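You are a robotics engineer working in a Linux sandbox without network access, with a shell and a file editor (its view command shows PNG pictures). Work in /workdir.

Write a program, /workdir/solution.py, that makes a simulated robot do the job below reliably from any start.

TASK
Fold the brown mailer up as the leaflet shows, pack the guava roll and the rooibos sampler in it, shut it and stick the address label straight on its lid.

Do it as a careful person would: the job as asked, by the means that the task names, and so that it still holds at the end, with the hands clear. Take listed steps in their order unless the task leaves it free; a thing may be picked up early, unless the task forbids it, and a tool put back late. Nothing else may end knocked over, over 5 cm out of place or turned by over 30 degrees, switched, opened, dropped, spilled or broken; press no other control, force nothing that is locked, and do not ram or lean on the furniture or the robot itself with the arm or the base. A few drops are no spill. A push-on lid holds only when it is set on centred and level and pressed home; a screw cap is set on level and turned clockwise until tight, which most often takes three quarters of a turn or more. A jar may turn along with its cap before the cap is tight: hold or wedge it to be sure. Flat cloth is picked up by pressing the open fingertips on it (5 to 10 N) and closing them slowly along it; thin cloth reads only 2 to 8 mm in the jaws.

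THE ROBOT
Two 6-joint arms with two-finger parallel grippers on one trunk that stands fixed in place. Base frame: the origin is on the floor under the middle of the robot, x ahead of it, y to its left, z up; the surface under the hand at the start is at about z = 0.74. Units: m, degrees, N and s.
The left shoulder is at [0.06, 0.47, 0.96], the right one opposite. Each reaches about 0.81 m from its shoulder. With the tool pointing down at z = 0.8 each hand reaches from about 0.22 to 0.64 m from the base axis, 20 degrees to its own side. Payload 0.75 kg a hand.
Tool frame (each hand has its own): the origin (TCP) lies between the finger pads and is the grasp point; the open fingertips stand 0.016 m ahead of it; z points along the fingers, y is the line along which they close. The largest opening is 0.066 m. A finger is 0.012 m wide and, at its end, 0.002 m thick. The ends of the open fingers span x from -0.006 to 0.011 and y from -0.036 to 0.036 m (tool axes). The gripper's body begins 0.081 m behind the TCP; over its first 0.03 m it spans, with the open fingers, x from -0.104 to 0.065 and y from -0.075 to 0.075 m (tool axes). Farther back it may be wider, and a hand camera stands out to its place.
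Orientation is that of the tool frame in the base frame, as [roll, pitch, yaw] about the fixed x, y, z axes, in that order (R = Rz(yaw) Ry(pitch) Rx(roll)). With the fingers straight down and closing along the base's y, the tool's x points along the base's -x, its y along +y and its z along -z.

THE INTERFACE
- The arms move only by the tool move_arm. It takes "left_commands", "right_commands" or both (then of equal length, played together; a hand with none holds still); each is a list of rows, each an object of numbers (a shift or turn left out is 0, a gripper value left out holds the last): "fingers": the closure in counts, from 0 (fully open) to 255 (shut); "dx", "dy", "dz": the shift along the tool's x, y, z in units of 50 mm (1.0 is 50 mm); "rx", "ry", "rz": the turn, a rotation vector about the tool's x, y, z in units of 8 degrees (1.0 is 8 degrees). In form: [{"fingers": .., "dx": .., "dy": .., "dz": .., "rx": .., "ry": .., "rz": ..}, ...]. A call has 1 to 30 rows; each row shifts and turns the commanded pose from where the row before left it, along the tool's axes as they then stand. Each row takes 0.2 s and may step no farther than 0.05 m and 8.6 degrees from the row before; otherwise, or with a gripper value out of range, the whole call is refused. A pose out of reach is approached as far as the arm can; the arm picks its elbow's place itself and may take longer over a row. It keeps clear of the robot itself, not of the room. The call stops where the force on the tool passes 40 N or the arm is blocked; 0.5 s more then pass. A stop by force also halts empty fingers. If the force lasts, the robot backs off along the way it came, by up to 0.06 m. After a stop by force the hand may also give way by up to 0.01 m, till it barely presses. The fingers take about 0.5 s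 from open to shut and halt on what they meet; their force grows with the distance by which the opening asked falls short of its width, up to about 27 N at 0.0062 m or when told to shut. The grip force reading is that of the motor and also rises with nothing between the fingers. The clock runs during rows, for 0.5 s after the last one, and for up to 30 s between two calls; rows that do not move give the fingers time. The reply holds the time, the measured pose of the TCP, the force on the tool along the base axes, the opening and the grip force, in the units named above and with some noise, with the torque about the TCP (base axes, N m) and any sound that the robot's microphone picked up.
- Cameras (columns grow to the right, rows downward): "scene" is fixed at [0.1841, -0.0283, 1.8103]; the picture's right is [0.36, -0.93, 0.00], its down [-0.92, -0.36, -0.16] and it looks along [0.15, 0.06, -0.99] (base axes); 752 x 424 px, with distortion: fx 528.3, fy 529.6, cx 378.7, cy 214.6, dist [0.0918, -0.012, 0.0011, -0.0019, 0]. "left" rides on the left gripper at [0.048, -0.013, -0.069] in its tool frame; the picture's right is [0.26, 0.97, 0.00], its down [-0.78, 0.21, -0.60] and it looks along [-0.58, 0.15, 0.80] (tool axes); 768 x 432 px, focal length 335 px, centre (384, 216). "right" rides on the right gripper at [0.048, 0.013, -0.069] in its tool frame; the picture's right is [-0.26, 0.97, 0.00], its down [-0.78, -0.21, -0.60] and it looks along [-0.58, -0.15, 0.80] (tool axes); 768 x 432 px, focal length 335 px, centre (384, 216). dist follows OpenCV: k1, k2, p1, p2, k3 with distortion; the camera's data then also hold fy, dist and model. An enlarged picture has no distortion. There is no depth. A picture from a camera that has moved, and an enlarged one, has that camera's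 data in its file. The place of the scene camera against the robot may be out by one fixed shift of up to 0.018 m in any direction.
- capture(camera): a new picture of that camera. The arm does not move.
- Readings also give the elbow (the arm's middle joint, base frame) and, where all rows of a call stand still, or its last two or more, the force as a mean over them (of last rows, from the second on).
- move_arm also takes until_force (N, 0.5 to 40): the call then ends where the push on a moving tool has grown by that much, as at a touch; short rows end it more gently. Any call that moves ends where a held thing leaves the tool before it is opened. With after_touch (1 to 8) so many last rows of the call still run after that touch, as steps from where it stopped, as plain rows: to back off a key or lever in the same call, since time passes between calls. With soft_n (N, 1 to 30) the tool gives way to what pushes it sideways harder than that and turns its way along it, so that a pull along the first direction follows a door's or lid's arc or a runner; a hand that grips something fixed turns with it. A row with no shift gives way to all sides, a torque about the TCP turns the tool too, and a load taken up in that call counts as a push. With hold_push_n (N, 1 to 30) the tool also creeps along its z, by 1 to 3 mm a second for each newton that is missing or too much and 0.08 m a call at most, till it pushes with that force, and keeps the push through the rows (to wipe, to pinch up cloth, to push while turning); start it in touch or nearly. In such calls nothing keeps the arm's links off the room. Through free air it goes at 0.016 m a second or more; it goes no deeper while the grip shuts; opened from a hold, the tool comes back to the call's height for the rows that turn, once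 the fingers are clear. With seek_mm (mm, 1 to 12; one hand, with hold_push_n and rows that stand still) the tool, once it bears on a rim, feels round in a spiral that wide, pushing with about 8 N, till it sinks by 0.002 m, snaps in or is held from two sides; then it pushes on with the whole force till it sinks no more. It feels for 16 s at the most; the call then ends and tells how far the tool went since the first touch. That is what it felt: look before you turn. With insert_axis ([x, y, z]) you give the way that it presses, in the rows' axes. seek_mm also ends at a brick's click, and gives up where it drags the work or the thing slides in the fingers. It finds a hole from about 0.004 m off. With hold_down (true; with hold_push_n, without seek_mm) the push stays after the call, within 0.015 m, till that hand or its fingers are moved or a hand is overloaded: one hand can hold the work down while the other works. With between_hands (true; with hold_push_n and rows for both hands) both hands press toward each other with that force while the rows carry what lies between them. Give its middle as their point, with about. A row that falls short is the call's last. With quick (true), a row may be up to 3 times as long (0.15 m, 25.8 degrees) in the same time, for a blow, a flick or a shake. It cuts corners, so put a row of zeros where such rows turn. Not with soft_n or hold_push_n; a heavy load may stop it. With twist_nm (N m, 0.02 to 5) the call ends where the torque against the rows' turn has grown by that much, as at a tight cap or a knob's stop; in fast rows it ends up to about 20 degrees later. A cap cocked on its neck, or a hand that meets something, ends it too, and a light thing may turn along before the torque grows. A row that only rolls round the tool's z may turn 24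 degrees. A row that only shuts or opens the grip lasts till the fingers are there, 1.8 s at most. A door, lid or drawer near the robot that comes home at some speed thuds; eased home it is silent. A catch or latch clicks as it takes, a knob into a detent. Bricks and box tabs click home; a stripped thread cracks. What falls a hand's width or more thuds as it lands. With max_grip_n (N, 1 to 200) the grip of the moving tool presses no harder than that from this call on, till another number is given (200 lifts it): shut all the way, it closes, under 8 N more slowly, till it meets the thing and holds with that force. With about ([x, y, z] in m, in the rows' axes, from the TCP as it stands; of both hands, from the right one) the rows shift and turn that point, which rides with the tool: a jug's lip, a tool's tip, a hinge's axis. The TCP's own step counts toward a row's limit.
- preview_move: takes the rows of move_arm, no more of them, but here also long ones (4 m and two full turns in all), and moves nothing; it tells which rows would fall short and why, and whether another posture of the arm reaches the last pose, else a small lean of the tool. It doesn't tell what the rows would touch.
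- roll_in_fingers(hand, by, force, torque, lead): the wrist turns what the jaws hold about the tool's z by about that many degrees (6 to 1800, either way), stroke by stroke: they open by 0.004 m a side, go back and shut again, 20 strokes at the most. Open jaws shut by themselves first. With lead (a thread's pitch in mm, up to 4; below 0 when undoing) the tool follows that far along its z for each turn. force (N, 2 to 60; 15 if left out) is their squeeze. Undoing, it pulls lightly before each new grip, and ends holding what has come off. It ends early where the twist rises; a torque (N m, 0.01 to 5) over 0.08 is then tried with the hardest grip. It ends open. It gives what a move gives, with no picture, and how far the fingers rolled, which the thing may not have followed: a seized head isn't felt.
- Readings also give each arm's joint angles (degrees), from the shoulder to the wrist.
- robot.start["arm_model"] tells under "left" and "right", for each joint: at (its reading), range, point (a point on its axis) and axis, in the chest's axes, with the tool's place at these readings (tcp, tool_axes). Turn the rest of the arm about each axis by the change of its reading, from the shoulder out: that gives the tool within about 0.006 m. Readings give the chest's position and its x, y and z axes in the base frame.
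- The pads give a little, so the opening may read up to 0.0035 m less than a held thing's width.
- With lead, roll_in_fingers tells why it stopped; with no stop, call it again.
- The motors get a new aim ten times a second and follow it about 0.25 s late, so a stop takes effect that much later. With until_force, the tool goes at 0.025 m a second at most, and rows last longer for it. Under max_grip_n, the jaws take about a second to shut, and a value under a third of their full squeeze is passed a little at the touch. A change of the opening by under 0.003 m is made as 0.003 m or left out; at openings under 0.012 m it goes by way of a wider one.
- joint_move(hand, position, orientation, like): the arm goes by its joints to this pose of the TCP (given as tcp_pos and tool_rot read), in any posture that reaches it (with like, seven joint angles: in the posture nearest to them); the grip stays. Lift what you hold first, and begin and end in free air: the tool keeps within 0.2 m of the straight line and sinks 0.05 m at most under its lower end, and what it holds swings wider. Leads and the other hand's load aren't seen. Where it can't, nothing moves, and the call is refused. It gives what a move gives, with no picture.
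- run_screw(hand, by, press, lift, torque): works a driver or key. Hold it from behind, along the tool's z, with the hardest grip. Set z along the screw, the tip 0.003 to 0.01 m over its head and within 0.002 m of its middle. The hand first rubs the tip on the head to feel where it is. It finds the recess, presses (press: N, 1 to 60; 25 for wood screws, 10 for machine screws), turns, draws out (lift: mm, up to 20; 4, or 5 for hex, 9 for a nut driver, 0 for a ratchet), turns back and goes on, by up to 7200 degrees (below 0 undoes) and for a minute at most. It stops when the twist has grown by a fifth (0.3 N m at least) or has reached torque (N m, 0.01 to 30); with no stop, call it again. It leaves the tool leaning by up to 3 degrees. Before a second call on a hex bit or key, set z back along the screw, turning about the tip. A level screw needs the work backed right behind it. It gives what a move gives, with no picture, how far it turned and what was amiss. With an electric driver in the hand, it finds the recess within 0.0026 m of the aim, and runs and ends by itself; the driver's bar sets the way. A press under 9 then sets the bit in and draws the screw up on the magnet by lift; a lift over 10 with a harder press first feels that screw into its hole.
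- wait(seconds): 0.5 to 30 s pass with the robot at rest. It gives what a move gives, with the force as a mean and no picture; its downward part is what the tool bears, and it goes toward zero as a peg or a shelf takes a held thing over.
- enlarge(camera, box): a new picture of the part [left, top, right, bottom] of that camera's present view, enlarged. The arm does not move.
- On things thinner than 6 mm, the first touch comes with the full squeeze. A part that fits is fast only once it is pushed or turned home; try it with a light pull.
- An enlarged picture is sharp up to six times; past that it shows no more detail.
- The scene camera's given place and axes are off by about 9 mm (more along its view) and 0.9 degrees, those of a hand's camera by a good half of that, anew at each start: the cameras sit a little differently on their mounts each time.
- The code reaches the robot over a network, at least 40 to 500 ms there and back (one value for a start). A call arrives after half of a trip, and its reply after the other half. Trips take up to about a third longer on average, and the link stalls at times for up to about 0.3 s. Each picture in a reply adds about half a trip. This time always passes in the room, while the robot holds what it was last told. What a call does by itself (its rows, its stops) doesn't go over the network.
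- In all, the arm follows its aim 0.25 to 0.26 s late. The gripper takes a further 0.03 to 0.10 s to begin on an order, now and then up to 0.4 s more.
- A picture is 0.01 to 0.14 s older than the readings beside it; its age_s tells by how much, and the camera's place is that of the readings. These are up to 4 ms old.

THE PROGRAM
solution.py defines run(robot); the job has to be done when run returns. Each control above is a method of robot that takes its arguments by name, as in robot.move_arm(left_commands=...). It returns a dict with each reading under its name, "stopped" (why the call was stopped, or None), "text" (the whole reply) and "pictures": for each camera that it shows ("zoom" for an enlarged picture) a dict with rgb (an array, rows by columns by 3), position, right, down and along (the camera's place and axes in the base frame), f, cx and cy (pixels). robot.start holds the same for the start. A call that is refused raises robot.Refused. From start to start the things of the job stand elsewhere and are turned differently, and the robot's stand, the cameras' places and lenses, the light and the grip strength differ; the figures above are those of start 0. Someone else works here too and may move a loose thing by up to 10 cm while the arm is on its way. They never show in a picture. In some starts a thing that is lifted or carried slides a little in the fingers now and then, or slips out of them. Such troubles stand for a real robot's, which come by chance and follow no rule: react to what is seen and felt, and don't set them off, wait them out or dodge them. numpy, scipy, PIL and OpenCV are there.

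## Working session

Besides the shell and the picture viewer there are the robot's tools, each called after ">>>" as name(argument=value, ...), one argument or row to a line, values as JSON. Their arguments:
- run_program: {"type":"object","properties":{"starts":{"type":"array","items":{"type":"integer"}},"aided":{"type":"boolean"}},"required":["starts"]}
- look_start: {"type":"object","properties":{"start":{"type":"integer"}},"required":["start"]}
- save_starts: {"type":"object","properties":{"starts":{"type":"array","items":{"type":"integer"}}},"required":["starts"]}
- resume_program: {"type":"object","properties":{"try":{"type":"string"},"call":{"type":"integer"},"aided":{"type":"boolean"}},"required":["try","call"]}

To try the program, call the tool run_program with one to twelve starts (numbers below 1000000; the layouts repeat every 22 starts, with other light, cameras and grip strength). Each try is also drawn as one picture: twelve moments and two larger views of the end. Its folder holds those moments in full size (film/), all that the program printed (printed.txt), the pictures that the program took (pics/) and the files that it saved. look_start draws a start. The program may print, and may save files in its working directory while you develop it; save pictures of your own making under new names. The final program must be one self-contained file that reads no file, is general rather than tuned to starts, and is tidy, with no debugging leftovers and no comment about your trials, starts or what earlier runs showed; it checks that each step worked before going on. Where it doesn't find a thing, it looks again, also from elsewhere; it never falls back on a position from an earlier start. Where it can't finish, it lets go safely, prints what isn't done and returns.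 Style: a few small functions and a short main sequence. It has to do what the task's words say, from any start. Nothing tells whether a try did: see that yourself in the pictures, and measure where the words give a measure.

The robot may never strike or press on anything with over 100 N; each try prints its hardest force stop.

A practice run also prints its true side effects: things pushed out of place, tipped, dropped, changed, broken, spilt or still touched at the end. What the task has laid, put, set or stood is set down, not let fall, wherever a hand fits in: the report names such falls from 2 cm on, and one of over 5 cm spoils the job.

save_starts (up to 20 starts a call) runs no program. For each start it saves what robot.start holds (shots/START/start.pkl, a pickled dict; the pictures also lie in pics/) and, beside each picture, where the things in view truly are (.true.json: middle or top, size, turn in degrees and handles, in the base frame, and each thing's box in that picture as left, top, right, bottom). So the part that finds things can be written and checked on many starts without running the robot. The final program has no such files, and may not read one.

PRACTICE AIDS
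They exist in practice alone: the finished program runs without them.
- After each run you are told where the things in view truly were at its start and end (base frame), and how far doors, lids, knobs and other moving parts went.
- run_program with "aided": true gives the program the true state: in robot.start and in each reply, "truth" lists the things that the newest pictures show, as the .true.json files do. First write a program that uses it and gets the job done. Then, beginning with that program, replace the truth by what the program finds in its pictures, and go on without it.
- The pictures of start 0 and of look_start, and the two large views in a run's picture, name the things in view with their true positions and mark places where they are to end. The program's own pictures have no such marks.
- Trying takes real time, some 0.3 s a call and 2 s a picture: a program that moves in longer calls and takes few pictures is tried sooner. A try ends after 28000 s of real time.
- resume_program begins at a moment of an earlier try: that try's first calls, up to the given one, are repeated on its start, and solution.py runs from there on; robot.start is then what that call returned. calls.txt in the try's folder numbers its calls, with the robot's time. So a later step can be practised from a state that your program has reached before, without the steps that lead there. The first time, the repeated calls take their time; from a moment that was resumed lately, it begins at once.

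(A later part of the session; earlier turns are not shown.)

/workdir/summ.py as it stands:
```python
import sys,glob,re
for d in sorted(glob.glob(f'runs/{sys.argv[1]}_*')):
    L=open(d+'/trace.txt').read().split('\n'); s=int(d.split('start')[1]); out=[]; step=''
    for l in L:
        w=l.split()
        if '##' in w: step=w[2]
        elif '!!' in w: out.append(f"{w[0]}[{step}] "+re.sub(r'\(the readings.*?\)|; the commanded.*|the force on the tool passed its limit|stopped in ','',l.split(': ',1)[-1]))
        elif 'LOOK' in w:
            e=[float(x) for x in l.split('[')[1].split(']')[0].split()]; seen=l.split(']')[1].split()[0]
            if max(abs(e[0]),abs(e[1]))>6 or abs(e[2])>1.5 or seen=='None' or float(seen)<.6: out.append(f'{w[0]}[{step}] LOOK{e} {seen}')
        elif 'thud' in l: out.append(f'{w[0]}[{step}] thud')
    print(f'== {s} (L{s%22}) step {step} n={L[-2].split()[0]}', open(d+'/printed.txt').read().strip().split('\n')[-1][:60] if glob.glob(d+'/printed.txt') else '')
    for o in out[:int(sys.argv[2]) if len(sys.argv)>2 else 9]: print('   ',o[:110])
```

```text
truly, at the end (base frame, m): brown mailer middle [0.408, 0.043, 0.741], turned -91.0 degrees; address label middle [0.407, 0.041, 0.8], turned -90.0 degrees; brown mailer left wall top middle [0.409, 0.133, 0.801], turned to 86.0 degrees (shut 90.0, open 0.0); brown mailer right wall top middle [0.407, -0.047, 0.801], turned to 89.6 degrees (shut 90.0, open 0.0); brown mailer left outer wall middle [0.41, 0.136, 0.771], turned to 89.5 degrees (shut 90.0, open 0.0); brown mailer right outer wall middle [0.407, -0.051, 0.771], turned to 89.5 degrees (shut 90.0, open 0.0); brown mailer left inner wall middle [0.409, 0.129, 0.772], turned to 93.3 degrees (shut 90.0, open 0.0); brown mailer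 right front ear middle [0.375, -0.047, 0.77], turned to 89.5 degrees (shut 90.0, open 0.0); brown mailer right inner wall middle [0.407, -0.044, 0.772], turned to 89.7 degrees (shut 90.0, open 0.0); brown mailer left lid wing middle [0.41, 0.12, 0.777], turned to 103.2 degrees (shut 90.0, open 0.0); brown mailer right lid wing middle [0.408, -0.034, 0.777], turned to 103.2 degrees (shut 90.0, open 0.0); label feeder middle [0.568, -0.272, 0.777], turned -108.0 degrees; brown mailer lid middle [0.409, 0.043, 0.798], turned to 91.1 degrees (shut 90.0, open 0.0); brown mailer tuck flap middle [0.355, 0.044, 0.77], turned to 88.5 degrees (shut 90.0, open 0.0); brown mailer front wall middle [0.352, 0.044, 0.771], turned to 89.4 degrees (shut 90.0, open 0.0); brown mailer back wall middle [0.464, 0.042, 0.771], turned to 91.1 degrees (shut 90.0, open 0.0)
truly, parts that move: brown mailer left lid wing turns from 90 (shut) to 0 (open) degrees: 0 at the start, -5.2 to 172 on the way, 103.2 at the end; brown mailer left back ear turns from 90 (shut) to 0 (open) degrees: 0 at the start, -8.4 to 155.7 on the way, 89.5 at the end; brown mailer lid turns from 90 (shut) to 0 (open) degrees: -0 at the start, -1.4 to 91.4 on the way, 91.1 at the end; brown mailer tuck flap turns from 90 (shut) to 0 (open) degrees: -0 at the start, -0 to 141.3 on the way, 88.5 at the end; brown mailer right front ear turns from 90 (shut) to 0 (open) degrees: -0 at the start, -6.6 to 153 on the way, 89.5 at the end; brown mailer left wall top turns from 90 (shut) to 0 (open) degrees: 0 at the start, 0 to 90.2 on the way, 86 at the end; brown mailer right outer wall turns from 90 (shut) to 0 (open) degrees: -0 at the start, -0 to 90.5 on the way, 89.5 at the end; brown mailer left inner wall turns from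 90 (shut) to 0 (open) degrees: 0 at the start, -1.6 to 109.9 on the way, 93.3 at the end
DONE

start 243: the program ran to its end; ended at 1222 s after 940 calls; force stops 3, the hardest at 68 N; side effects: none; picture: runs/077_start243/film.png
truly, at the start (base frame, m): brown mailer middle [0.311, -0.003, 0.741], turned -95.0 degrees; guava roll middle [0.492, 0.204, 0.748], turned -67.0 degrees; brown mailer inside top [0.315, -0.004, 0.743], turned -95.0 degrees; rooibos sampler middle [0.326, 0.305, 0.749], turned -117.0 degrees; address label middle [0.241, -0.46, 0.815], turned -96.0 degrees; brown mailer left inner wall middle [0.326, 0.184, 0.741], turned to 0.0 degrees (shut 90.0, open 0.0); brown mailer left wall top middle [0.323, 0.152, 0.741], turned to 0.0 degrees (shut 90.0, open 0.0); brown mailer left outer wall middle [0.321, 0.119, 0.741], turned to -0.0 degrees (shut 90.0, open 0.0); brown mailer left back ear middle [0.404, 0.104, 0.741], turned to 0.0 degrees (shut 90.0, open 0.0); brown mailer left lid wing middle [0.49, 0.086, 0.741], turned to 0.0 degrees (shut 90.0, open 0.0); brown mailer left front ear middle [0.236, 0.118, 0.741], turned to -0.0 degrees (shut 90.0, open 0.0); brown mailer back wall middle [0.397, -0.01, 0.741], turned to -0.0 degrees (shut 90.0, open 0.0); white plug middle [0.388, 0.418, 0.746], turned 168.0 degrees; brown mailer lid middle [0.481, -0.017, 0.741], turned to -0.0 degrees (shut 90.0, open 0.0); brown mailer front wall middle [0.225, 0.004, 0.741], turned to 0.0 degrees (shut 90.0, open 0.0); brown mailer right outer wall middle [0.301, -0.126, 0.741], turned to -0.0 degrees (shut 90.0, open 0.0)
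truly, at the end (base frame, m): address label middle [0.255, -0.459, 0.815], turned -101.0 degrees; brown mailer left wall top middle [0.402, 0.096, 0.801], turned to 86.1 degrees (shut 90.0, open 0.0); brown mailer right wall top middle [0.399, -0.084, 0.801], turned to 88.3 degrees (shut 90.0, open 0.0); brown mailer left outer wall middle [0.402, 0.1, 0.771], turned to 89.5 degrees (shut 90.0, open 0.0); brown mailer left inner wall middle [0.402, 0.093, 0.772], turned to 93.2 degrees (shut 90.0, open 0.0); brown mailer right outer wall middle [0.399, -0.087, 0.771], turned to 89.5 degrees (shut 90.0, open 0.0); brown mailer left lid wing middle [0.402, 0.083, 0.777], turned to 103.2 degrees (shut 90.0, open 0.0); brown mailer right inner wall middle [0.399, -0.08, 0.772], turned to 91.0 degrees (shut 90.0, open 0.0); brown mailer right lid wing middle [0.4, -0.071, 0.777], turned to 103.2 degrees (shut 90.0, open 0.0); white plug middle [0.388, 0.418, 0.746], turned 168.0 degrees; blue plug middle [0.326, 0.46, 0.746], turned 168.0 degrees; label feeder middle [0.296, -0.467, 0.777], turned -101.0 degrees; brown mailer lid middle [0.401, 0.006, 0.798], turned to 91.1 degrees (shut 90.0, open 0.0); brown mailer front wall middle [0.344, 0.007, 0.771], turned to 89.1 degrees (shut 90.0, open 0.0); brown mailer tuck flap middle [0.347, 0.007, 0.77], turned to 88.6 degrees (shut 90.0, open 0.0); brown mailer back wall middle [0.456, 0.005, 0.771], turned to 91.3 degrees (shut 90.0, open 0.0)
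truly, parts that move: brown mailer left inner wall turns from 90 (shut) to 0 (open) degrees: 0 at the start, 0 to 111.7 on the way, 93.2 at the end; brown mailer left wall top turns from 90 (shut) to 0 (open) degrees: 0 at the start, 0 to 95.4 on the way, 86.1 at the end; brown mailer left outer wall turns from 90 (shut) to 0 (open) degrees: -0 at the start, -0 to 90.5 on the way, 89.5 at the end; brown mailer left back ear turns from 90 (shut) to 0 (open) degrees: 0 at the start, -11.3 to 155.6 on the way, 89.5 at the end; brown mailer left lid wing turns from 90 (shut) to 0 (open) degrees: 0 at the start, -5.5 to 172 on the way, 103.2 at the end; brown mailer left front ear turns from 90 (shut) to 0 (open) degrees: -0 at the start, -13.4 to 151 on the way, 89.5 at the end; brown mailer back wall turns from 90 (shut) to 0 (open) degrees: -0 at the start, -0 to 91.9 on the way, 91.3 at the end; brown mailer lid turns from 90 (shut) to 0 (open) degrees: -0 at the start, -1.6 to 91.1 on the way, 91.1 at the end
676 Trying to pack the rooibos sampler: stopped in row 3 (left hand): the held thing left the tool; the commanded pose is now the measured one
861 Trying to stick the label on: the fingers do not have the label
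884 Trying to stick the label on: stopped in row 10 (right hand): the force on the tool passed its limit at 57 N (the readings are from after the stop); the commanded pose is now the measured one
907 Trying to stick the label on: stopped in row 8 (right hand): the force on the tool passed its limit at 60 N (the readings are from after the stop); the commanded pose is now the measured one
930 Trying to stick the label on: stopped in row 9 (right hand): the force on the tool passed its limit at 68 N (the readings are from after the stop); the commanded pose is now the measured one
FAILED 14 stick the label on

start 244: the program ran to its end; ended at 1099 s after 1028 calls; force stops 0; side effects: none; picture: runs/077_start244/film.png
truly, at the start (base frame, m): brown mailer middle [0.355, -0.009, 0.741], turned -117.0 degrees; guava roll middle [0.417, 0.327, 0.748], turned 60.0 degrees; brown mailer inside top [0.359, -0.011, 0.743], turned -117.0 degrees; rooibos sampler middle [0.297, 0.241, 0.749], turned -104.0 degrees; address label middle [0.305, -0.417, 0.815], turned -74.0 degrees; brown mailer right outer wall middle [0.299, -0.119, 0.741], turned to -0.0 degrees (shut 90.0, open 0.0); brown mailer right back ear middle [0.378, -0.15, 0.741], turned to 0.0 degrees (shut 90.0, open 0.0); brown mailer right wall top middle [0.284, -0.148, 0.741], turned to 0.0 degrees (shut 90.0, open 0.0); brown mailer back wall middle [0.432, -0.049, 0.741], turned to -0.0 degrees (shut 90.0, open 0.0); brown mailer right inner wall middle [0.269, -0.177, 0.741], turned to 0.0 degrees (shut 90.0, open 0.0); brown mailer right front ear middle [0.227, -0.072, 0.741], turned to -0.0 degrees (shut 90.0, open 0.0); brown mailer front wall middle [0.279, 0.03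, 0.741], turned to 0.0 degrees (shut 90.0, open 0.0); brown mailer right lid wing middle [0.46, -0.18, 0.741], turned to 0.0 degrees (shut 90.0, open 0.0); brown mailer lid middle [0.507, -0.088, 0.741], turned to -0.0 degrees (shut 90.0, open 0.0); brown mailer left front ear middle [0.333, 0.132, 0.741], turned to -0.0 degrees (shut 90.0, open 0.0); brown mailer left back ear middle [0.483, 0.054, 0.741], turned to 0.0 degrees (shut 90.0, open 0.0)
truly, at the end (base frame, m): brown mailer middle [0.424, -0.001, 0.741], turned -89.0 degrees; address label middle [0.425, 0.0, 0.809], turned -88.0 degrees; brown mailer left wall top middle [0.422, 0.089, 0.801], turned to 87.4 degrees (shut 90.0, open 0.0); brown mailer right wall top middle [0.426, -0.092, 0.801], turned to 88.8 degrees (shut 90.0, open 0.0); label feeder middle [0.345, -0.405, 0.777], turned -74.0 degrees; brown mailer left outer wall middle [0.422, 0.092, 0.771], turned to 89.5 degrees (shut 90.0, open 0.0); brown mailer left lid wing middle [0.42, 0.076, 0.786], turned to 103.1 degrees (shut 90.0, open 0.0); brown mailer right outer wall middle [0.426, -0.095, 0.771], turned to 89.5 degrees (shut 90.0, open 0.0); brown mailer left inner wall middle [0.422, 0.085, 0.772], turned to 91.9 degrees (shut 90.0, open 0.0); brown mailer right front ear middle [0.394, -0.092, 0.77], turned to 89.5 degrees (shut 90.0, open 0.0); brown mailer right lid wing middle [0.423, -0.078, 0.786], turned to 103.1 degrees (shut 90.0, open 0.0); brown mailer lid middle [0.425, -0.001, 0.807], turned to 82.1 degrees (shut 90.0, open 0.0); brown mailer tuck flap middle [0.37, -0.002, 0.788], turned to 96.5 degrees (shut 90.0, open 0.0); brown mailer front wall middle [0.367, -0.003, 0.771], turned to 89.4 degrees (shut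 90.0, open 0.0); brown mailer back wall middle [0.48, 0.0, 0.771], turned to 90.9 degrees (shut 90.0, open 0.0); white plug middle [0.274, 0.466, 0.746], turned -179.0 degrees
truly, parts that move: brown mailer right outer wall turns from 90 (shut) to 0 (open) degrees: -0 at the start, -0 to 90.5 on the way, 89.5 at the end; brown mailer right back ear turns from 90 (shut) to 0 (open) degrees: 0 at the start, -11.7 to 156.1 on the way, 89.5 at the end; brown mailer right wall top turns from 90 (shut) to 0 (open) degrees: 0 at the start, -0.3 to 99.1 on the way, 88.8 at the end; brown mailer back wall turns from 90 (shut) to 0 (open) degrees: -0 at the start, -0 to 92.2 on the way, 90.9 at the end; brown mailer right inner wall turns from 90 (shut) to 0 (open) degrees: 0 at the start, 0 to 108.1 on the way, 90.5 at the end; brown mailer right front ear turns from 90 (shut) to 0 (open) degrees: -0 at the start, -13 to 157.9 on the way, 89.5 at the end; brown mailer front wall turns from 90 (shut) to 0 (open) degrees: 0 at the start, 0 to 142.6 on the way, 89.4 at the end; brown mailer right lid wing turns from 90 (shut) to 0 (open) degrees: 0 at the start, -1.9 to 172 on the way, 103.1 at the end
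894 Trying to stick the label on: the label is askew
936 Trying to stick the label on: the label is askew
978 Trying to stick the label on: the label is askew
1020 Trying to stick the label on: the label is askew
FAILED 14 stick the label on

start 245: the program ran to its end; ended at 1044 s after 903 calls; force stops 0; side effects: none; picture: runs/077_start245/film.png
truly, at the start (base frame, m): brown mailer middle [0.323, 0.003, 0.741], turned -118.0 degrees; guava roll middle [0.346, 0.362, 0.748], turned 141.0 degrees; brown mailer inside top [0.326, 0.001, 0.743], turned -118.0 degrees; rooibos sampler middle [0.474, 0.282, 0.749], turned 98.0 degrees; address label middle [0.339, -0.384, 0.815], turned -103.0 degrees; brown mailer left inner wall middle [0.412, 0.169, 0.741], turned to 0.0 degrees (shut 90.0, open 0.0); brown mailer left front ear middle [0.303, 0.144, 0.741], turned to -0.0 degrees (shut 90.0, open 0.0); brown mailer right outer wall middle [0.265, -0.105, 0.741], turned to -0.0 degrees (shut 90.0, open 0.0); brown mailer left wall top middle [0.397, 0.14, 0.741], turned to 0.0 degrees (shut 90.0, open 0.0); brown mailer right wall top middle [0.249, -0.134, 0.741], turned to 0.0 degrees (shut 90.0, open 0.0); brown mailer left outer wall middle [0.381, 0.111, 0.741], turned to -0.0 degrees (shut 90.0, open 0.0); brown mailer right back ear middle [0.343, -0.138, 0.741], turned to 0.0 degrees (shut 90.0, open 0.0); brown mailer right inner wall middle [0.234, -0.163, 0.741], turned to 0.0 degrees (shut 90.0, open 0.0); brown mailer right front ear middle [0.194, -0.058, 0.741], turned to -0.0 degrees (shut 90.0, open 0.0); brown mailer back wall middle [0.399, -0.038, 0.741], turned to -0.0 degrees (shut 90.0, open 0.0); brown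 mailer front wall middle [0.247, 0.043, 0.741], turned to 0.0 degrees (shut 90.0, open 0.0)
truly, at the end (base frame, m): brown mailer middle [0.37, 0.039, 0.741], turned -90.0 degrees; address label middle [0.371, 0.038, 0.811], turned -90.0 degrees; brown mailer right wall top middle [0.37, -0.051, 0.801], turned to 90.3 degrees (shut 90.0, open 0.0); brown mailer left wall top middle [0.37, 0.129, 0.801], turned to 83.5 degrees (shut 90.0, open 0.0); brown mailer right outer wall middle [0.37, -0.055, 0.771], turned to 89.5 degrees (shut 90.0, open 0.0); brown mailer right lid wing middle [0.367, -0.038, 0.788], turned to 103.2 degrees (shut 90.0, open 0.0); brown mailer right inner wall middle [0.37, -0.048, 0.771], turned to 89.0 degrees (shut 90.0, open 0.0); brown mailer right front ear middle [0.338, -0.051, 0.77], turned to 89.5 degrees (shut 90.0, open 0.0); brown mailer left outer wall middle [0.37, 0.132, 0.771], turned to 89.6 degrees (shut 90.0, open 0.0); brown mailer left lid wing middle [0.367, 0.116, 0.788], turned to 103.2 degrees (shut 90.0, open 0.0); brown mailer left front ear middle [0.338, 0.129, 0.77], turned to 89.5 degrees (shut 90.0, open 0.0); brown mailer left inner wall middle [0.37, 0.125, 0.772], turned to 95.7 degrees (shut 90.0, open 0.0); label feeder middle [0.38, -0.393, 0.777], turned -103.0 degrees; white plug middle [0.309, 0.482, 0.746], turned 178.0 degrees; brown mailer lid middle [0.371, 0.039, 0.809], turned to 80.4 degrees (shut 90.0, open 0.0); brown mailer tuck flap middle [0.317, 0.039, 0.791], turned to 97.6 degrees (shut 90.0, open 0.0)
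truly, parts that move: brown mailer left inner wall turns from 90 (shut) to 0 (open) degrees: 0 at the start, 0 to 110.8 on the way, 95.7 at the end; brown mailer left front ear turns from 90 (shut) to 0 (open) degrees: -0 at the start, -8.7 to 153 on the way, 89.5 at the end; brown mailer right outer wall turns from 90 (shut) to 0 (open) degrees: -0 at the start, -0 to 90.5 on the way, 89.5 at the end; brown mailer left wall top turns from 90 (shut) to 0 (open) degrees: 0 at the start, 0 to 90.8 on the way, 83.5 at the end; brown mailer right wall top turns from 90 (shut) to 0 (open) degrees: 0 at the start, -0.2 to 99.2 on the way, 90.3 at the end; brown mailer left outer wall turns from 90 (shut) to 0 (open) degrees: -0 at the start, -0 to 90.5 on the way, 89.6 at the end; brown mailer right back ear turns from 90 (shut) to 0 (open) degrees: 0 at the start, -10 to 156.7 on the way, 89.5 at the end; brown mailer right inner wall turns from 90 (shut) to 0 (open) degrees: 0 at the start, 0 to 105.6 on the way, 89 at the end
727 Trying to fold the flap and the wings: the fingers do not have the wing folded against the lid
DONE

start 246: the program ran to its end; ended at 963 s after 845 calls; force stops 0; side effects: none; picture: runs/077_start246/film.png
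truly, at the start (base frame, m): brown mailer middle [0.293, 0.03, 0.741], turned -86.0 degrees; guava roll middle [0.242, 0.323, 0.748], turned -116.0 degrees; brown mailer inside top [0.297, 0.03, 0.743], turned -86.0 degrees; rooibos sampler middle [0.407, 0.366, 0.749], turned 124.0 degrees; address label middle [0.467, -0.257, 0.815], turned -99.0 degrees; brown mailer right back ear middle [0.386, -0.078, 0.741], turned to 0.0 degrees (shut 90.0, open 0.0); brown mailer back wall middle [0.379, 0.036, 0.741], turned to -0.0 degrees (shut 90.0, open 0.0); brown mailer right outer wall middle [0.303, -0.093, 0.741], turned to -0.0 degrees (shut 90.0, open 0.0); brown mailer right wall top middle [0.305, -0.126, 0.741], turned to 0.0 degrees (shut 90.0, open 0.0); brown mailer right lid wing middle [0.472, -0.061, 0.741], turned to 0.0 degrees (shut 90.0, open 0.0); brown mailer lid middle [0.463, 0.043, 0.741], turned to -0.0 degrees (shut 90.0, open 0.0); brown mailer right inner wall middle [0.308, -0.158, 0.741], turned to 0.0 degrees (shut 90.0, open 0.0); brown mailer right front ear middle [0.218, -0.091, 0.741], turned to -0.0 degrees (shut 90.0, open 0.0); brown mailer front wall middle [0.208, 0.023, 0.741], turned to -0.0 degrees (shut 90.0, open 0.0); brown mailer left back ear middle [0.369, 0.151, 0.741], turned to 0.0 degrees (shut 90.0, open 0.0); brown mailer left outer wall middle [0.284, 0.152, 0.741], turned to -0.0 degrees (shut 90.0, open 0.0)
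truly, at the end (base frame, m): brown mailer middle [0.409, 0.066, 0.741], turned -90.0 degrees; address label middle [0.411, 0.065, 0.81], turned -90.0 degrees; brown mailer right wall top middle [0.409, -0.024, 0.8], turned to 90.6 degrees (shut 90.0, open 0.0); brown mailer left wall top middle [0.41, 0.157, 0.801], turned to 83.2 degrees (shut 90.0, open 0.0); label feeder middle [0.508, -0.264, 0.777], turned -99.0 degrees; brown mailer right outer wall middle [0.409, -0.027, 0.771], turned to 89.5 degrees (shut 90.0, open 0.0); brown mailer right lid wing middle [0.406, -0.011, 0.788], turned to 103.2 degrees (shut 90.0, open 0.0); brown mailer left outer wall middle [0.41, 0.16, 0.771], turned to 89.6 degrees (shut 90.0, open 0.0); brown mailer right front ear middle [0.377, -0.024, 0.77], turned to 89.5 degrees (shut 90.0, open 0.0); brown mailer left front ear middle [0.378, 0.157, 0.77], turned to 89.5 degrees (shut 90.0, open 0.0); brown mailer left lid wing middle [0.407, 0.143, 0.788], turned to 103.2 degrees (shut 90.0, open 0.0); brown mailer right inner wall middle [0.409, -0.02, 0.771], turned to 88.7 degrees (shut 90.0, open 0.0); brown mailer left inner wall middle [0.41, 0.153, 0.772], turned to 96.0 degrees (shut 90.0, open 0.0); brown mailer lid middle [0.411, 0.066, 0.808], turned to 80.8 degrees (shut 90.0, open 0.0); brown mailer tuck flap middle [0.356, 0.067, 0.79], turned to 97.4 degrees (shut 90.0, open 0.0); brown mailer front wall middle [0.353, 0.067, 0.771], turned to 89.4 degrees (shut 90.0, open 0.0)
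truly, parts that move: brown mailer right back ear turns from 90 (shut) to 0 (open) degrees: 0 at the start, -11.3 to 155.7 on the way, 89.5 at the end; brown mailer back wall turns from 90 (shut) to 0 (open) degrees: -0 at the start, -0 to 92.4 on the way, 90.9 at the end; brown mailer right outer wall turns from 90 (shut) to 0 (open) degrees: -0 at the start, -0 to 90.4 on the way, 89.5 at the end; brown mailer right wall top turns from 90 (shut) to 0 (open) degrees: 0 at the start, -0.2 to 99.5 on the way, 90.6 at the end; brown mailer right lid wing turns from 90 (shut) to 0 (open) degrees: 0 at the start, -1.8 to 172 on the way, 103.2 at the end; brown mailer lid turns from 90 (shut) to 0 (open) degrees: -0 at the start, -0.7 to 91.5 on the way, 80.8 at the end; brown mailer right inner wall turns from 90 (shut) to 0 (open) degrees: 0 at the start, 0 to 99.1 on the way, 88.7 at the end; brown mailer right front ear turns from 90 (shut) to 0 (open) degrees: -0 at the start, -11.1 to 155.5 on the way, 89.5 at the end
DONE

start 247: the program ran to its end; ended at 843 s after 722 calls; force stops 2, the hardest at 40 N; side effects: none; picture: runs/077_start247/film.png
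truly, at the start (base frame, m): brown mailer middle [0.284, -0.131, 0.741], turned -119.0 degrees; guava roll middle [0.528, 0.207, 0.748], turned 27.0 degrees; brown mailer inside top [0.287, -0.133, 0.743], turned -119.0 degrees; rooibos sampler middle [0.323, 0.231, 0.749], turned -140.0 degrees; address label middle [0.296, -0.539, 0.815], turned -101.0 degrees; brown mailer left inner wall middle [0.374, 0.034, 0.741], turned to 0.0 degrees (shut 90.0, open 0.0); brown mailer left wall top middle [0.359, 0.005, 0.741], turned to 0.0 degrees (shut 90.0, open 0.0); brown mailer left front ear middle [0.265, 0.01, 0.741], turned to -0.0 degrees (shut 90.0, open 0.0); brown mailer left outer wall middle [0.343, -0.023, 0.741], turned to -0.0 degrees (shut 90.0, open 0.0); brown mailer right lid wing middle [0.385, -0.304, 0.741], turned to 0.0 degrees (shut 90.0, open 0.0); brown mailer tuck flap middle [0.504, -0.252, 0.741], turned to -0.0 degrees (shut 90.0, open 0.0); mailer leaflet middle [0.682, -0.452, 0.873], turned -102.0 degrees; brown mailer left back ear middle [0.413, -0.071, 0.741], turned to 0.0 degrees (shut 90.0, open 0.0); brown mailer lid middle [0.434, -0.213, 0.741], turned to -0.0 degrees (shut 90.0, open 0.0); label feeder middle [0.338, -0.547, 0.777], turned -101.0 degrees; brown mailer right back ear middle [0.303, -0.273, 0.741], turned to 0.0 degrees (shut 90.0, open 0.0)
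truly, at the end (base frame, m): brown mailer middle [0.395, 0.015, 0.741], turned -89.0 degrees; guava roll middle [0.523, 0.261, 0.748], turned 11.0 degrees; brown mailer inside top [0.399, 0.015, 0.743], turned -89.0 degrees; rooibos sampler middle [0.323, 0.231, 0.749], turned -140.0 degrees; address label middle [0.296, -0.539, 0.815], turned -101.0 degrees; brown mailer left lid wing middle [0.447, 0.119, 0.856], turned to 11.6 degrees (shut 90.0, open 0.0); brown mailer right lid wing middle [0.454, -0.088, 0.856], turned to -1.0 degrees (shut 90.0, open 0.0); white plug middle [0.381, 0.356, 0.746], turned 170.0 degrees; brown mailer left wall top middle [0.394, 0.105, 0.801], turned to 84.2 degrees (shut 90.0, open 0.0); brown mailer right wall top middle [0.396, -0.075, 0.801], turned to 82.2 degrees (shut 90.0, open 0.0); blue plug middle [0.317, 0.396, 0.746], turned 170.0 degrees; brown mailer left outer wall middle [0.394, 0.109, 0.771], turned to 89.5 degrees (shut 90.0, open 0.0); brown mailer left front ear middle [0.362, 0.105, 0.77], turned to 89.5 degrees (shut 90.0, open 0.0); brown mailer right outer wall middle [0.396, -0.078, 0.771], turned to 89.6 degrees (shut 90.0, open 0.0); brown mailer left inner wall middle [0.394, 0.102, 0.772], turned to 95.1 degrees (shut 90.0, open 0.0); brown mailer left back ear middle [0.426, 0.106, 0.77], turned to 89.5 degrees (shut 90.0, open 0.0)
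truly, parts that move: brown mailer left inner wall turns from 90 (shut) to 0 (open) degrees: 0 at the start, 0 to 110.2 on the way, 95.1 at the end; brown mailer left wall top turns from 90 (shut) to 0 (open) degrees: 0 at the start, 0 to 92.4 on the way, 84.2 at the end; brown mailer left front ear turns from 90 (shut) to 0 (open) degrees: -0 at the start, -13.9 to 153.9 on the way, 89.5 at the end; brown mailer left outer wall turns from 90 (shut) to 0 (open) degrees: -0 at the start, -0 to 90.6 on the way, 89.5 at the end; brown mailer right lid wing turns from 90 (shut) to 0 (open) degrees: 0 at the start, -2.4 to 0.1 on the way, -1 at the end; brown mailer tuck flap turns from 90 (shut) to 0 (open) degrees: -0 at the start, -0 to 0.1 on the way, 0.1 at the end; brown mailer left back ear turns from 90 (shut) to 0 (open) degrees: 0 at the start, -12.1 to 154.9 on the way, 89.5 at the end; brown mailer lid turns from 90 (shut) to 0 (open) degrees: -0 at the start, -0.9 to 10.9 on the way, 0 at the end
56 Trying to find the other things and make room: stopped in row 5 (left hand): the force on the tool passed its limit at 40 N (the readings are from after the stop); the commanded pose is now the measured one
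625 Trying to pack the guava roll: the fingers do not have the guava roll
654 Trying to pack the guava roll: the fingers do not have the guava roll
683 Trying to pack the guava roll: the fingers do not have the guava roll
712 Trying to pack the guava roll: the fingers do not have the guava roll
FAILED 10 pack the guava roll

start 248: the program ran to its end; ended at 872 s after 698 calls; force stops 0; side effects: none; picture: runs/077_start248/film.png
truly, at the start (base frame, m): brown mailer middle [0.332, 0.1, 0.741], turned -110.0 degrees; guava roll middle [0.318, 0.341, 0.748], turned -151.0 degrees; brown mailer inside top [0.336, 0.098, 0.743], turned -110.0 degrees; rooibos sampler middle [0.519, 0.345, 0.749], turned 66.0 degrees; address label middle [0.262, -0.351, 0.815], turned -118.0 degrees; brown mailer left wall top middle [0.387, 0.246, 0.741], turned to 0.0 degrees (shut 90.0, open 0.0); brown mailer left inner wall middle [0.398, 0.276, 0.741], turned to 0.0 degrees (shut 90.0, open 0.0); brown mailer left outer wall middle [0.375, 0.215, 0.741], turned to -0.0 degrees (shut 90.0, open 0.0); brown mailer left front ear middle [0.293, 0.237, 0.741], turned to -0.0 degrees (shut 90.0, open 0.0); brown mailer left back ear middle [0.452, 0.178, 0.741], turned to 0.0 degrees (shut 90.0, open 0.0); brown mailer right outer wall middle [0.289, -0.015, 0.741], turned to -0.0 degrees (shut 90.0, open 0.0); brown mailer right wall top middle [0.278, -0.046, 0.741], turned to 0.0 degrees (shut 90.0, open 0.0); brown mailer right inner wall middle [0.266, -0.076, 0.741], turned to 0.0 degrees (shut 90.0, open 0.0); brown mailer right front ear middle [0.213, 0.022, 0.741], turned to -0.0 degrees (shut 90.0, open 0.0); brown mailer right back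 ear middle [0.371, -0.037, 0.741], turned to 0.0 degrees (shut 90.0, open 0.0); brown mailer front wall middle [0.252, 0.13, 0.741], turned to 0.0 degrees (shut 90.0, open 0.0)
truly, at the end (base frame, m): brown mailer middle [0.389, 0.035, 0.741], turned -90.0 degrees; guava roll middle [0.318, 0.341, 0.748], turned -151.0 degrees; brown mailer inside top [0.393, 0.035, 0.743], turned -90.0 degrees; address label middle [0.262, -0.351, 0.815], turned -118.0 degrees; brown mailer right inner wall middle [0.39, -0.121, 0.811], turned to 1.4 degrees (shut 90.0, open 0.0); brown mailer right wall top middle [0.39, -0.103, 0.785], turned to 10.1 degrees (shut 90.0, open 0.0); brown mailer left lid wing middle [0.443, 0.139, 0.856], turned to 13.3 degrees (shut 90.0, open 0.0); brown mailer right lid wing middle [0.45, -0.068, 0.856], turned to -1.2 degrees (shut 90.0, open 0.0); brown mailer left wall top middle [0.389, 0.126, 0.801], turned to 84.0 degrees (shut 90.0, open 0.0); brown mailer right outer wall middle [0.39, -0.079, 0.762], turned to 43.5 degrees (shut 90.0, open 0.0); brown mailer left outer wall middle [0.389, 0.129, 0.771], turned to 89.5 degrees (shut 90.0, open 0.0); brown mailer left front ear middle [0.356, 0.125, 0.77], turned to 89.5 degrees (shut 90.0, open 0.0); label feeder middle [0.3, -0.37, 0.777], turned -118.0 degrees; brown mailer left inner wall middle [0.389, 0.122, 0.772], turned to 95.3 degrees (shut 90.0, open 0.0); brown mailer right front ear middle [0.357, -0.053, 0.77], turned to 94.5 degrees (shut 90.0, open 0.0); brown mailer left back ear middle [0.421, 0.126, 0.77], turned to 89.5 degrees (shut 90.0, open 0.0)
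truly, parts that move: brown mailer left wall top turns from 90 (shut) to 0 (open) degrees: 0 at the start, 0 to 95.6 on the way, 84 at the end; brown mailer left inner wall turns from 90 (shut) to 0 (open) degrees: 0 at the start, 0 to 110.3 on the way, 95.3 at the end; brown mailer left outer wall turns from 90 (shut) to 0 (open) degrees: -0 at the start, -0 to 90.5 on the way, 89.5 at the end; brown mailer left front ear turns from 90 (shut) to 0 (open) degrees: -0 at the start, -12 to 151.3 on the way, 89.5 at the end; brown mailer left back ear turns from 90 (shut) to 0 (open) degrees: 0 at the start, -11.4 to 154.4 on the way, 89.5 at the end; brown mailer right outer wall turns from 90 (shut) to 0 (open) degrees: -0 at the start, -0 to 44.1 on the way, 43.5 at the end; brown mailer right wall top turns from 90 (shut) to 0 (open) degrees: 0 at the start, -0.2 to 26.1 on the way, 10.1 at the end; brown mailer right inner wall turns from 90 (shut) to 0 (open) degrees: 0 at the start, 0 to 13 on the way, 1.4 at the end
534 Trying to fold the right side: the mailer is not to be made out
584 Trying to fold the right side: the mailer is not to be made out
634 Trying to fold the right side: the mailer is not to be made out
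684 Trying to fold the right side: the mailer is not to be made out
FAILED 8 fold the right side
```

```bash
cd /workdir && python summ.py 077 2>&1 | tail -40; cat src/h_packing.py; cat tr.sh
```

```text
    836[14] the address label is not to be seen
== 237 (L17) step 14 n=897 DONE
== 238 (L18) step 14 n=852 DONE
    231[4] LOOK[4.0, 0.7, -1.7] 0.98
== 240 (L20) step 14 n=883 DONE
    617[10] row 4 (left hand):  at 40 N 
== 241 (L21) step 14 n=982 DONE
    762[12] the fingers do not have the wing folded against the lid
    807[12] the fingers do not have the wing folded against the lid
== 242 (L0) step 14 n=872 DONE
== 243 (L1) step 14 n=940 FAILED 14 stick the label on
    676[11] row 3 (left hand): the held thing left the tool
    861[14] the fingers do not have the label
    884[14] row 10 (right hand):  at 57 N 
    907[14] row 8 (right hand):  at 60 N 
    930[14] row 9 (right hand):  at 68 N 
== 244 (L2) step 14 n=1028 FAILED 14 stick the label on
    894[14] the label is askew
    936[14] the label is askew
    978[14] the label is askew
    1020[14] the label is askew
== 245 (L3) step 14 n=903 DONE
    727[12] the fingers do not have the wing folded against the lid
== 246 (L4) step 14 n=845 DONE
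== 247 (L5) step 10 n=722 FAILED 10 pack the guava roll
    56[1] row 5 (left hand):  at 40 N 
    625[10] the fingers do not have the guava roll
    654[10] the fingers do not have the guava roll
    683[10] the fingers do not have the guava roll
    712[10] the fingers do not have the guava roll
== 248 (L6) step 8 n=698 FAILED 8 fold the right side
    133[4] LOOK[-1.6, 6.8, -0.1] 0.98
    146[4] LOOK[-1.8, 6.6, 0.3] 0.97
    166[4] LOOK[-1.6, 7.2, -0.2] 0.94
    187[4] LOOK[-1.9, 7.6, -0.2] 0.92
    219[4] LOOK[-1.7, 7.4, 0.1] 0.95
    234[4] LOOK[-1.0, 7.5, -0.0] 0.77
    239[4] LOOK[-0.8, 7.0, 0.1] 0.73
    265[4] LOOK[-1.6, 7.0, 0.1] 0.97
    280[5] LOOK[-2.6, 7.3, 0.0] 0.97
# ---------------------------------------------------------------- packing and shutting

GUAVA = Thing("guava roll", LEFT, [(green_looks, block(125, 40, 0, 17))], range(0, 180, 6))
ROOIBOS = Thing("rooibos sampler", LEFT, [(red_looks, block(95, 46, 0, 18))], range(0, 180, 6))


def shove_pack(b, thing, way):
    at, half = b.places[thing], thing.rim(np.eye(4)).max(0)[:2]
    radius = 1 / np.max(np.abs(unit(way) @ at[:3, :2]) / half)
    b.shove(LEFT, at[:3, 3] - unit(way) * (radius + 4) + 9 * Z, way, 28)
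    return b.find(thing)


def pick_up(b, thing, width):
    """Takes a pack by its long sides, looking at it again on the way down."""
    at = b.find(thing)
    if at[0, 3] < BODY_FRONT + 75:
        way = unit(X + at[:3, 1] * at[0, 1])
        at = shove_pack(b, thing, way / way[0] * (BODY_FRONT + 92 - at[0, 3]))
    camera_side = at[:3, 0] * np.sign(at[:3, 0] @ (b.arms[LEFT].shoulder - at[:3, 3]))

    def over(back, height):
        along = b.places[thing][:3, 0] * np.sign(b.places[thing][:3, 0] @ camera_side)
        return tip_at(b.places[thing][:3, 3] + back * along + height * Z, tool_axes(-Z, along))

    for back, height in ((50, 120), (10, 45)):
        b.swing({LEFT: over(back, height)})
        at = b.places[thing]
        if not b.spot(thing, at, (30, 30)):
            raise Trouble(f"the {thing.name} has been moved")
    b.move({LEFT: [over(0, 25)]}, rest=1)
    b.settle(LEFT)
    b.move({LEFT: [over(0, 6)]}, stride=6)
    b.jaws(LEFT, 0, max_grip_n=6)
    b.expect_grip(LEFT, width - 7, width + 5, f"the {thing.name}")


def pack(b, thing, width, v, level, tilt):
    """Lays a pack in the tray at this level, with the hand leaning clear of the lid."""
    down = turned_about(vec(0, v - width / 2, level), X * tilt) @ tip_at((0, v, level + 6), tool_axes(-Z, -X))
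    beside, above = (pose((u, front, 90 - level)) @ down for u, front in ((-130, -45), (0, -30)))

    def seen_in_tray():
        b.go({LEFT: (between(above, beside, 0.35), OPEN)}, stride=15)
        seen = b.spot(thing, b.box @ pose(level * Z), (42, 30), least=0.3)
        b.go({LEFT: beside})
        b.stand_by(LEFT)
        return seen

    b.look()
    if thing not in b.places:
        b.fly({LEFT: beside})
        if seen_in_tray():
            return
    pick_up(b, thing, width)
    del b.places[thing]
    b.lift(LEFT, 90)
    b.move({LEFT: [tip_at(carry(b.box, (-250, -20, 96)), b.arms[LEFT].goal[:3, :3])]})
    b.fly({LEFT: beside})
    b.go({LEFT: above})
    b.go({LEFT: [pose((0, -14, 45)) @ down, pose((0, -3, 12)) @ down]}, stride=15, rest=1)
    b.settle(LEFT)
    b.go({LEFT: down}, stride=4)
    b.expect_grip(LEFT, width - 7, width + 5, f"the {thing.name}")
    b.jaws(LEFT, width + 9, max_grip_n=200)
    b.go({LEFT: [pose((0, -8, 25)) @ down, above]}, stride=15)
    if not seen_in_tray():
        raise Trouble(f"the {thing.name} is not in the mailer")


def lid_frame(lid):
    """The lid's crease, with z along the lid when it has come so far forward from upright."""
    return pose((0, 56.6, 60.5), spin(X * lid))


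def at_lid(side, u, front, gap, yaw=0, lid=0):
    """A hand reaching in from the side, its front finger so far before the lid."""
    dip = np.interp(u, (45, 70, 150), (10, 30, 40))
    R = spin(Z * side * yaw) @ tool_axes(-side * X * cos(dip) - Z * sin(dip), Z)
    return lid_frame(lid) @ tip_at((side * u, -front, 68), R, gap, -Y), gap


def at_wing(side, angle, gap, yaw=0, ahead=-2, lid=0):
    """The front finger behind a wing that is folded by this angle, or so far ahead of it."""
    out, _, front = arc((82.3, 0, 0), X, angle, 40, -ahead)
    return at_lid(side, out, front, gap, yaw, lid)


def hold_lid(b):
    """Pinches the lid from the left, and turns the mailer square by it."""
    b.fly({LEFT: at_lid(LEFT, 165, 14, 34)})
    b.go({LEFT: at_lid(LEFT, 49, 14, 28)}, stride=15)
    b.jaws(LEFT, 0)
    b.expect_grip(LEFT, 1, 12, "the lid")
    b.box = flat_pose(b.box[0, 3], np.clip(b.box[1, 3], *PACKING_STAGE[1:3]), -90)
    b.go({LEFT: at_lid(LEFT, 49, 0, 0)}, stride=8, swing=2)
    b.look()


def fold_flap(b):
    """Folds the flap far down with the right hand, ahead by what the lid yields."""
    def behind(angle, ahead, azimuth):
        return tip_at(arc((0, 56.6, 170), Y, 90 + angle, 43, -ahead), inward(RIGHT, azimuth, 48))

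    start, end = behind(-20, -4, -15), behind(85, -4, 0)
    b.fly({RIGHT: (pose((30, 15, 40)) @ start, 0)})
    b.go({RIGHT: start})
    sweep = [(0, 20, -15), (25, 24, -12), (50, 22, -6), (80, 19, 0), (110, 18, 10), (138, 16, 20)]
    b.go({RIGHT: [behind(*numbers) for numbers in sweep]}, stride=10)
    b.wait(8)
    b.go({RIGHT: [behind(120, -4, 10), end, pose((150, 0, 15)) @ end]})
    b.angles["flap"] = 80
    b.look(any_angle("flap"))
    if b.angles["flap"] < 68:
        raise Trouble("the flap is not folded")


def pinch_wing_flat(b, side):
    sweep = [(5, 50, 15, 10), (30, 60, 13, 16), (60, 64, 10, 12), (90, 58, 5, 6), (120, 42, 0, 0), (150, 24), (176, 0)]
    b.go({side: at_wing(side, -25, 40, 15)})
    b.go({side: [at_wing(side, *numbers) for numbers in sweep]}, stride=8, rest=1)
    b.expect_grip(side, 4, 12, "the wing folded against the lid")


def fold_lid_edges(b):
    """Folds the flap and both wings, and creases the lid's hinge while the wings are held."""
    b.look()
    hold_lid(b)
    if b.angles.get("flap", 0) < 68:
        fold_flap(b)
    b.fly({RIGHT: at_lid(RIGHT, 160, -18, 40, 15)})
    pinch_wing_flat(b, RIGHT)
    b.jaws(LEFT, 28)
    b.go({LEFT: [at_lid(LEFT, 150, 14, 28), at_lid(LEFT, 150, -18, 40, 15)]})
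    pinch_wing_flat(b, LEFT)
    b.go({s: [at_wing(s, 176, 0, lid=lid) for lid in (15, 30, 45, 58)] for s in SIDES}, swing=4)
    b.wait(14)
    b.go({s: at_wing(s, 176, 0, lid=28) for s in SIDES}, swing=4)
    ease = [(52, 22, 30), (58, 40, 50), (66, 54, OPEN), (100, 54, OPEN), (150, 50, OPEN)]
    b.go({s: [at_lid(s, *numbers, lid=28) for numbers in ease] for s in SIDES}, stride=10)
    b.angles.update({"lid": 30, ("wing", LEFT): 102, ("wing", RIGHT): 102})
    b.stand_by(*SIDES)


def shut_lid(b):
    """Straddles the fold between lid and flap, steers the flap in behind the front wall and presses the lid home."""
    def astride(lid, lean, gap):
        R = spin(X * (lid + lean - 90)) @ inward(RIGHT, 0, 35)
        return tip_at(carry(lid_frame(lid), (15, 1.5, 59.5)), R, gap, Y), gap

    b.look()
    b.fly({RIGHT: moved(pose((100, 10, 30)), astride(22, 35, OPEN))})
    b.go({RIGHT: [moved(pose((0, 15, 25)), astride(22, 35, OPEN)), astride(22, 35, OPEN)]}, rest=1)
    b.settle(RIGHT)
    tuck = [(32, 30, OPEN), (48, 29, 62), (53, 35, 48), (56, 38, 39), (65, 38, 39), (74, 38, 39), (78, 14, OPEN),
            (84, 6, OPEN), (91, 0, OPEN)]
    b.guide({RIGHT: [astride(*numbers) for numbers in tuck]}, stride=5, swing=4)
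    b.go({RIGHT: astride(91, 0, OPEN)}, push=-15 * Z, rest=2)
    b.angles["lid"] = 90
    b.lift(RIGHT, 50)
    b.stand_by(RIGHT)
    b.look(any_angle("lid"))
    if b.angles["lid"] + b.angles[BACK_WALL] < 172:
        raise Trouble("the lid does not stay shut")
#!/bin/sh
# tr.sh RUN START FROM TO
awk -v a=$3 -v b=$4 '$1>=a && $1<=b' /workdir/runs/$1_start$2/trace.txt | grep -v " stand_by" | sed -e 's/(the readings[^)]*)//; s/; the commanded.*//; s/the force on the tool passed its limit//; s/outerL.*innerR=[0-9]*//; s/^\([0-9]*\) \([a-z_]\{1,6\}\)[a-z_]*:/\1 \2:/' | cut -c1-${5:-200}
```

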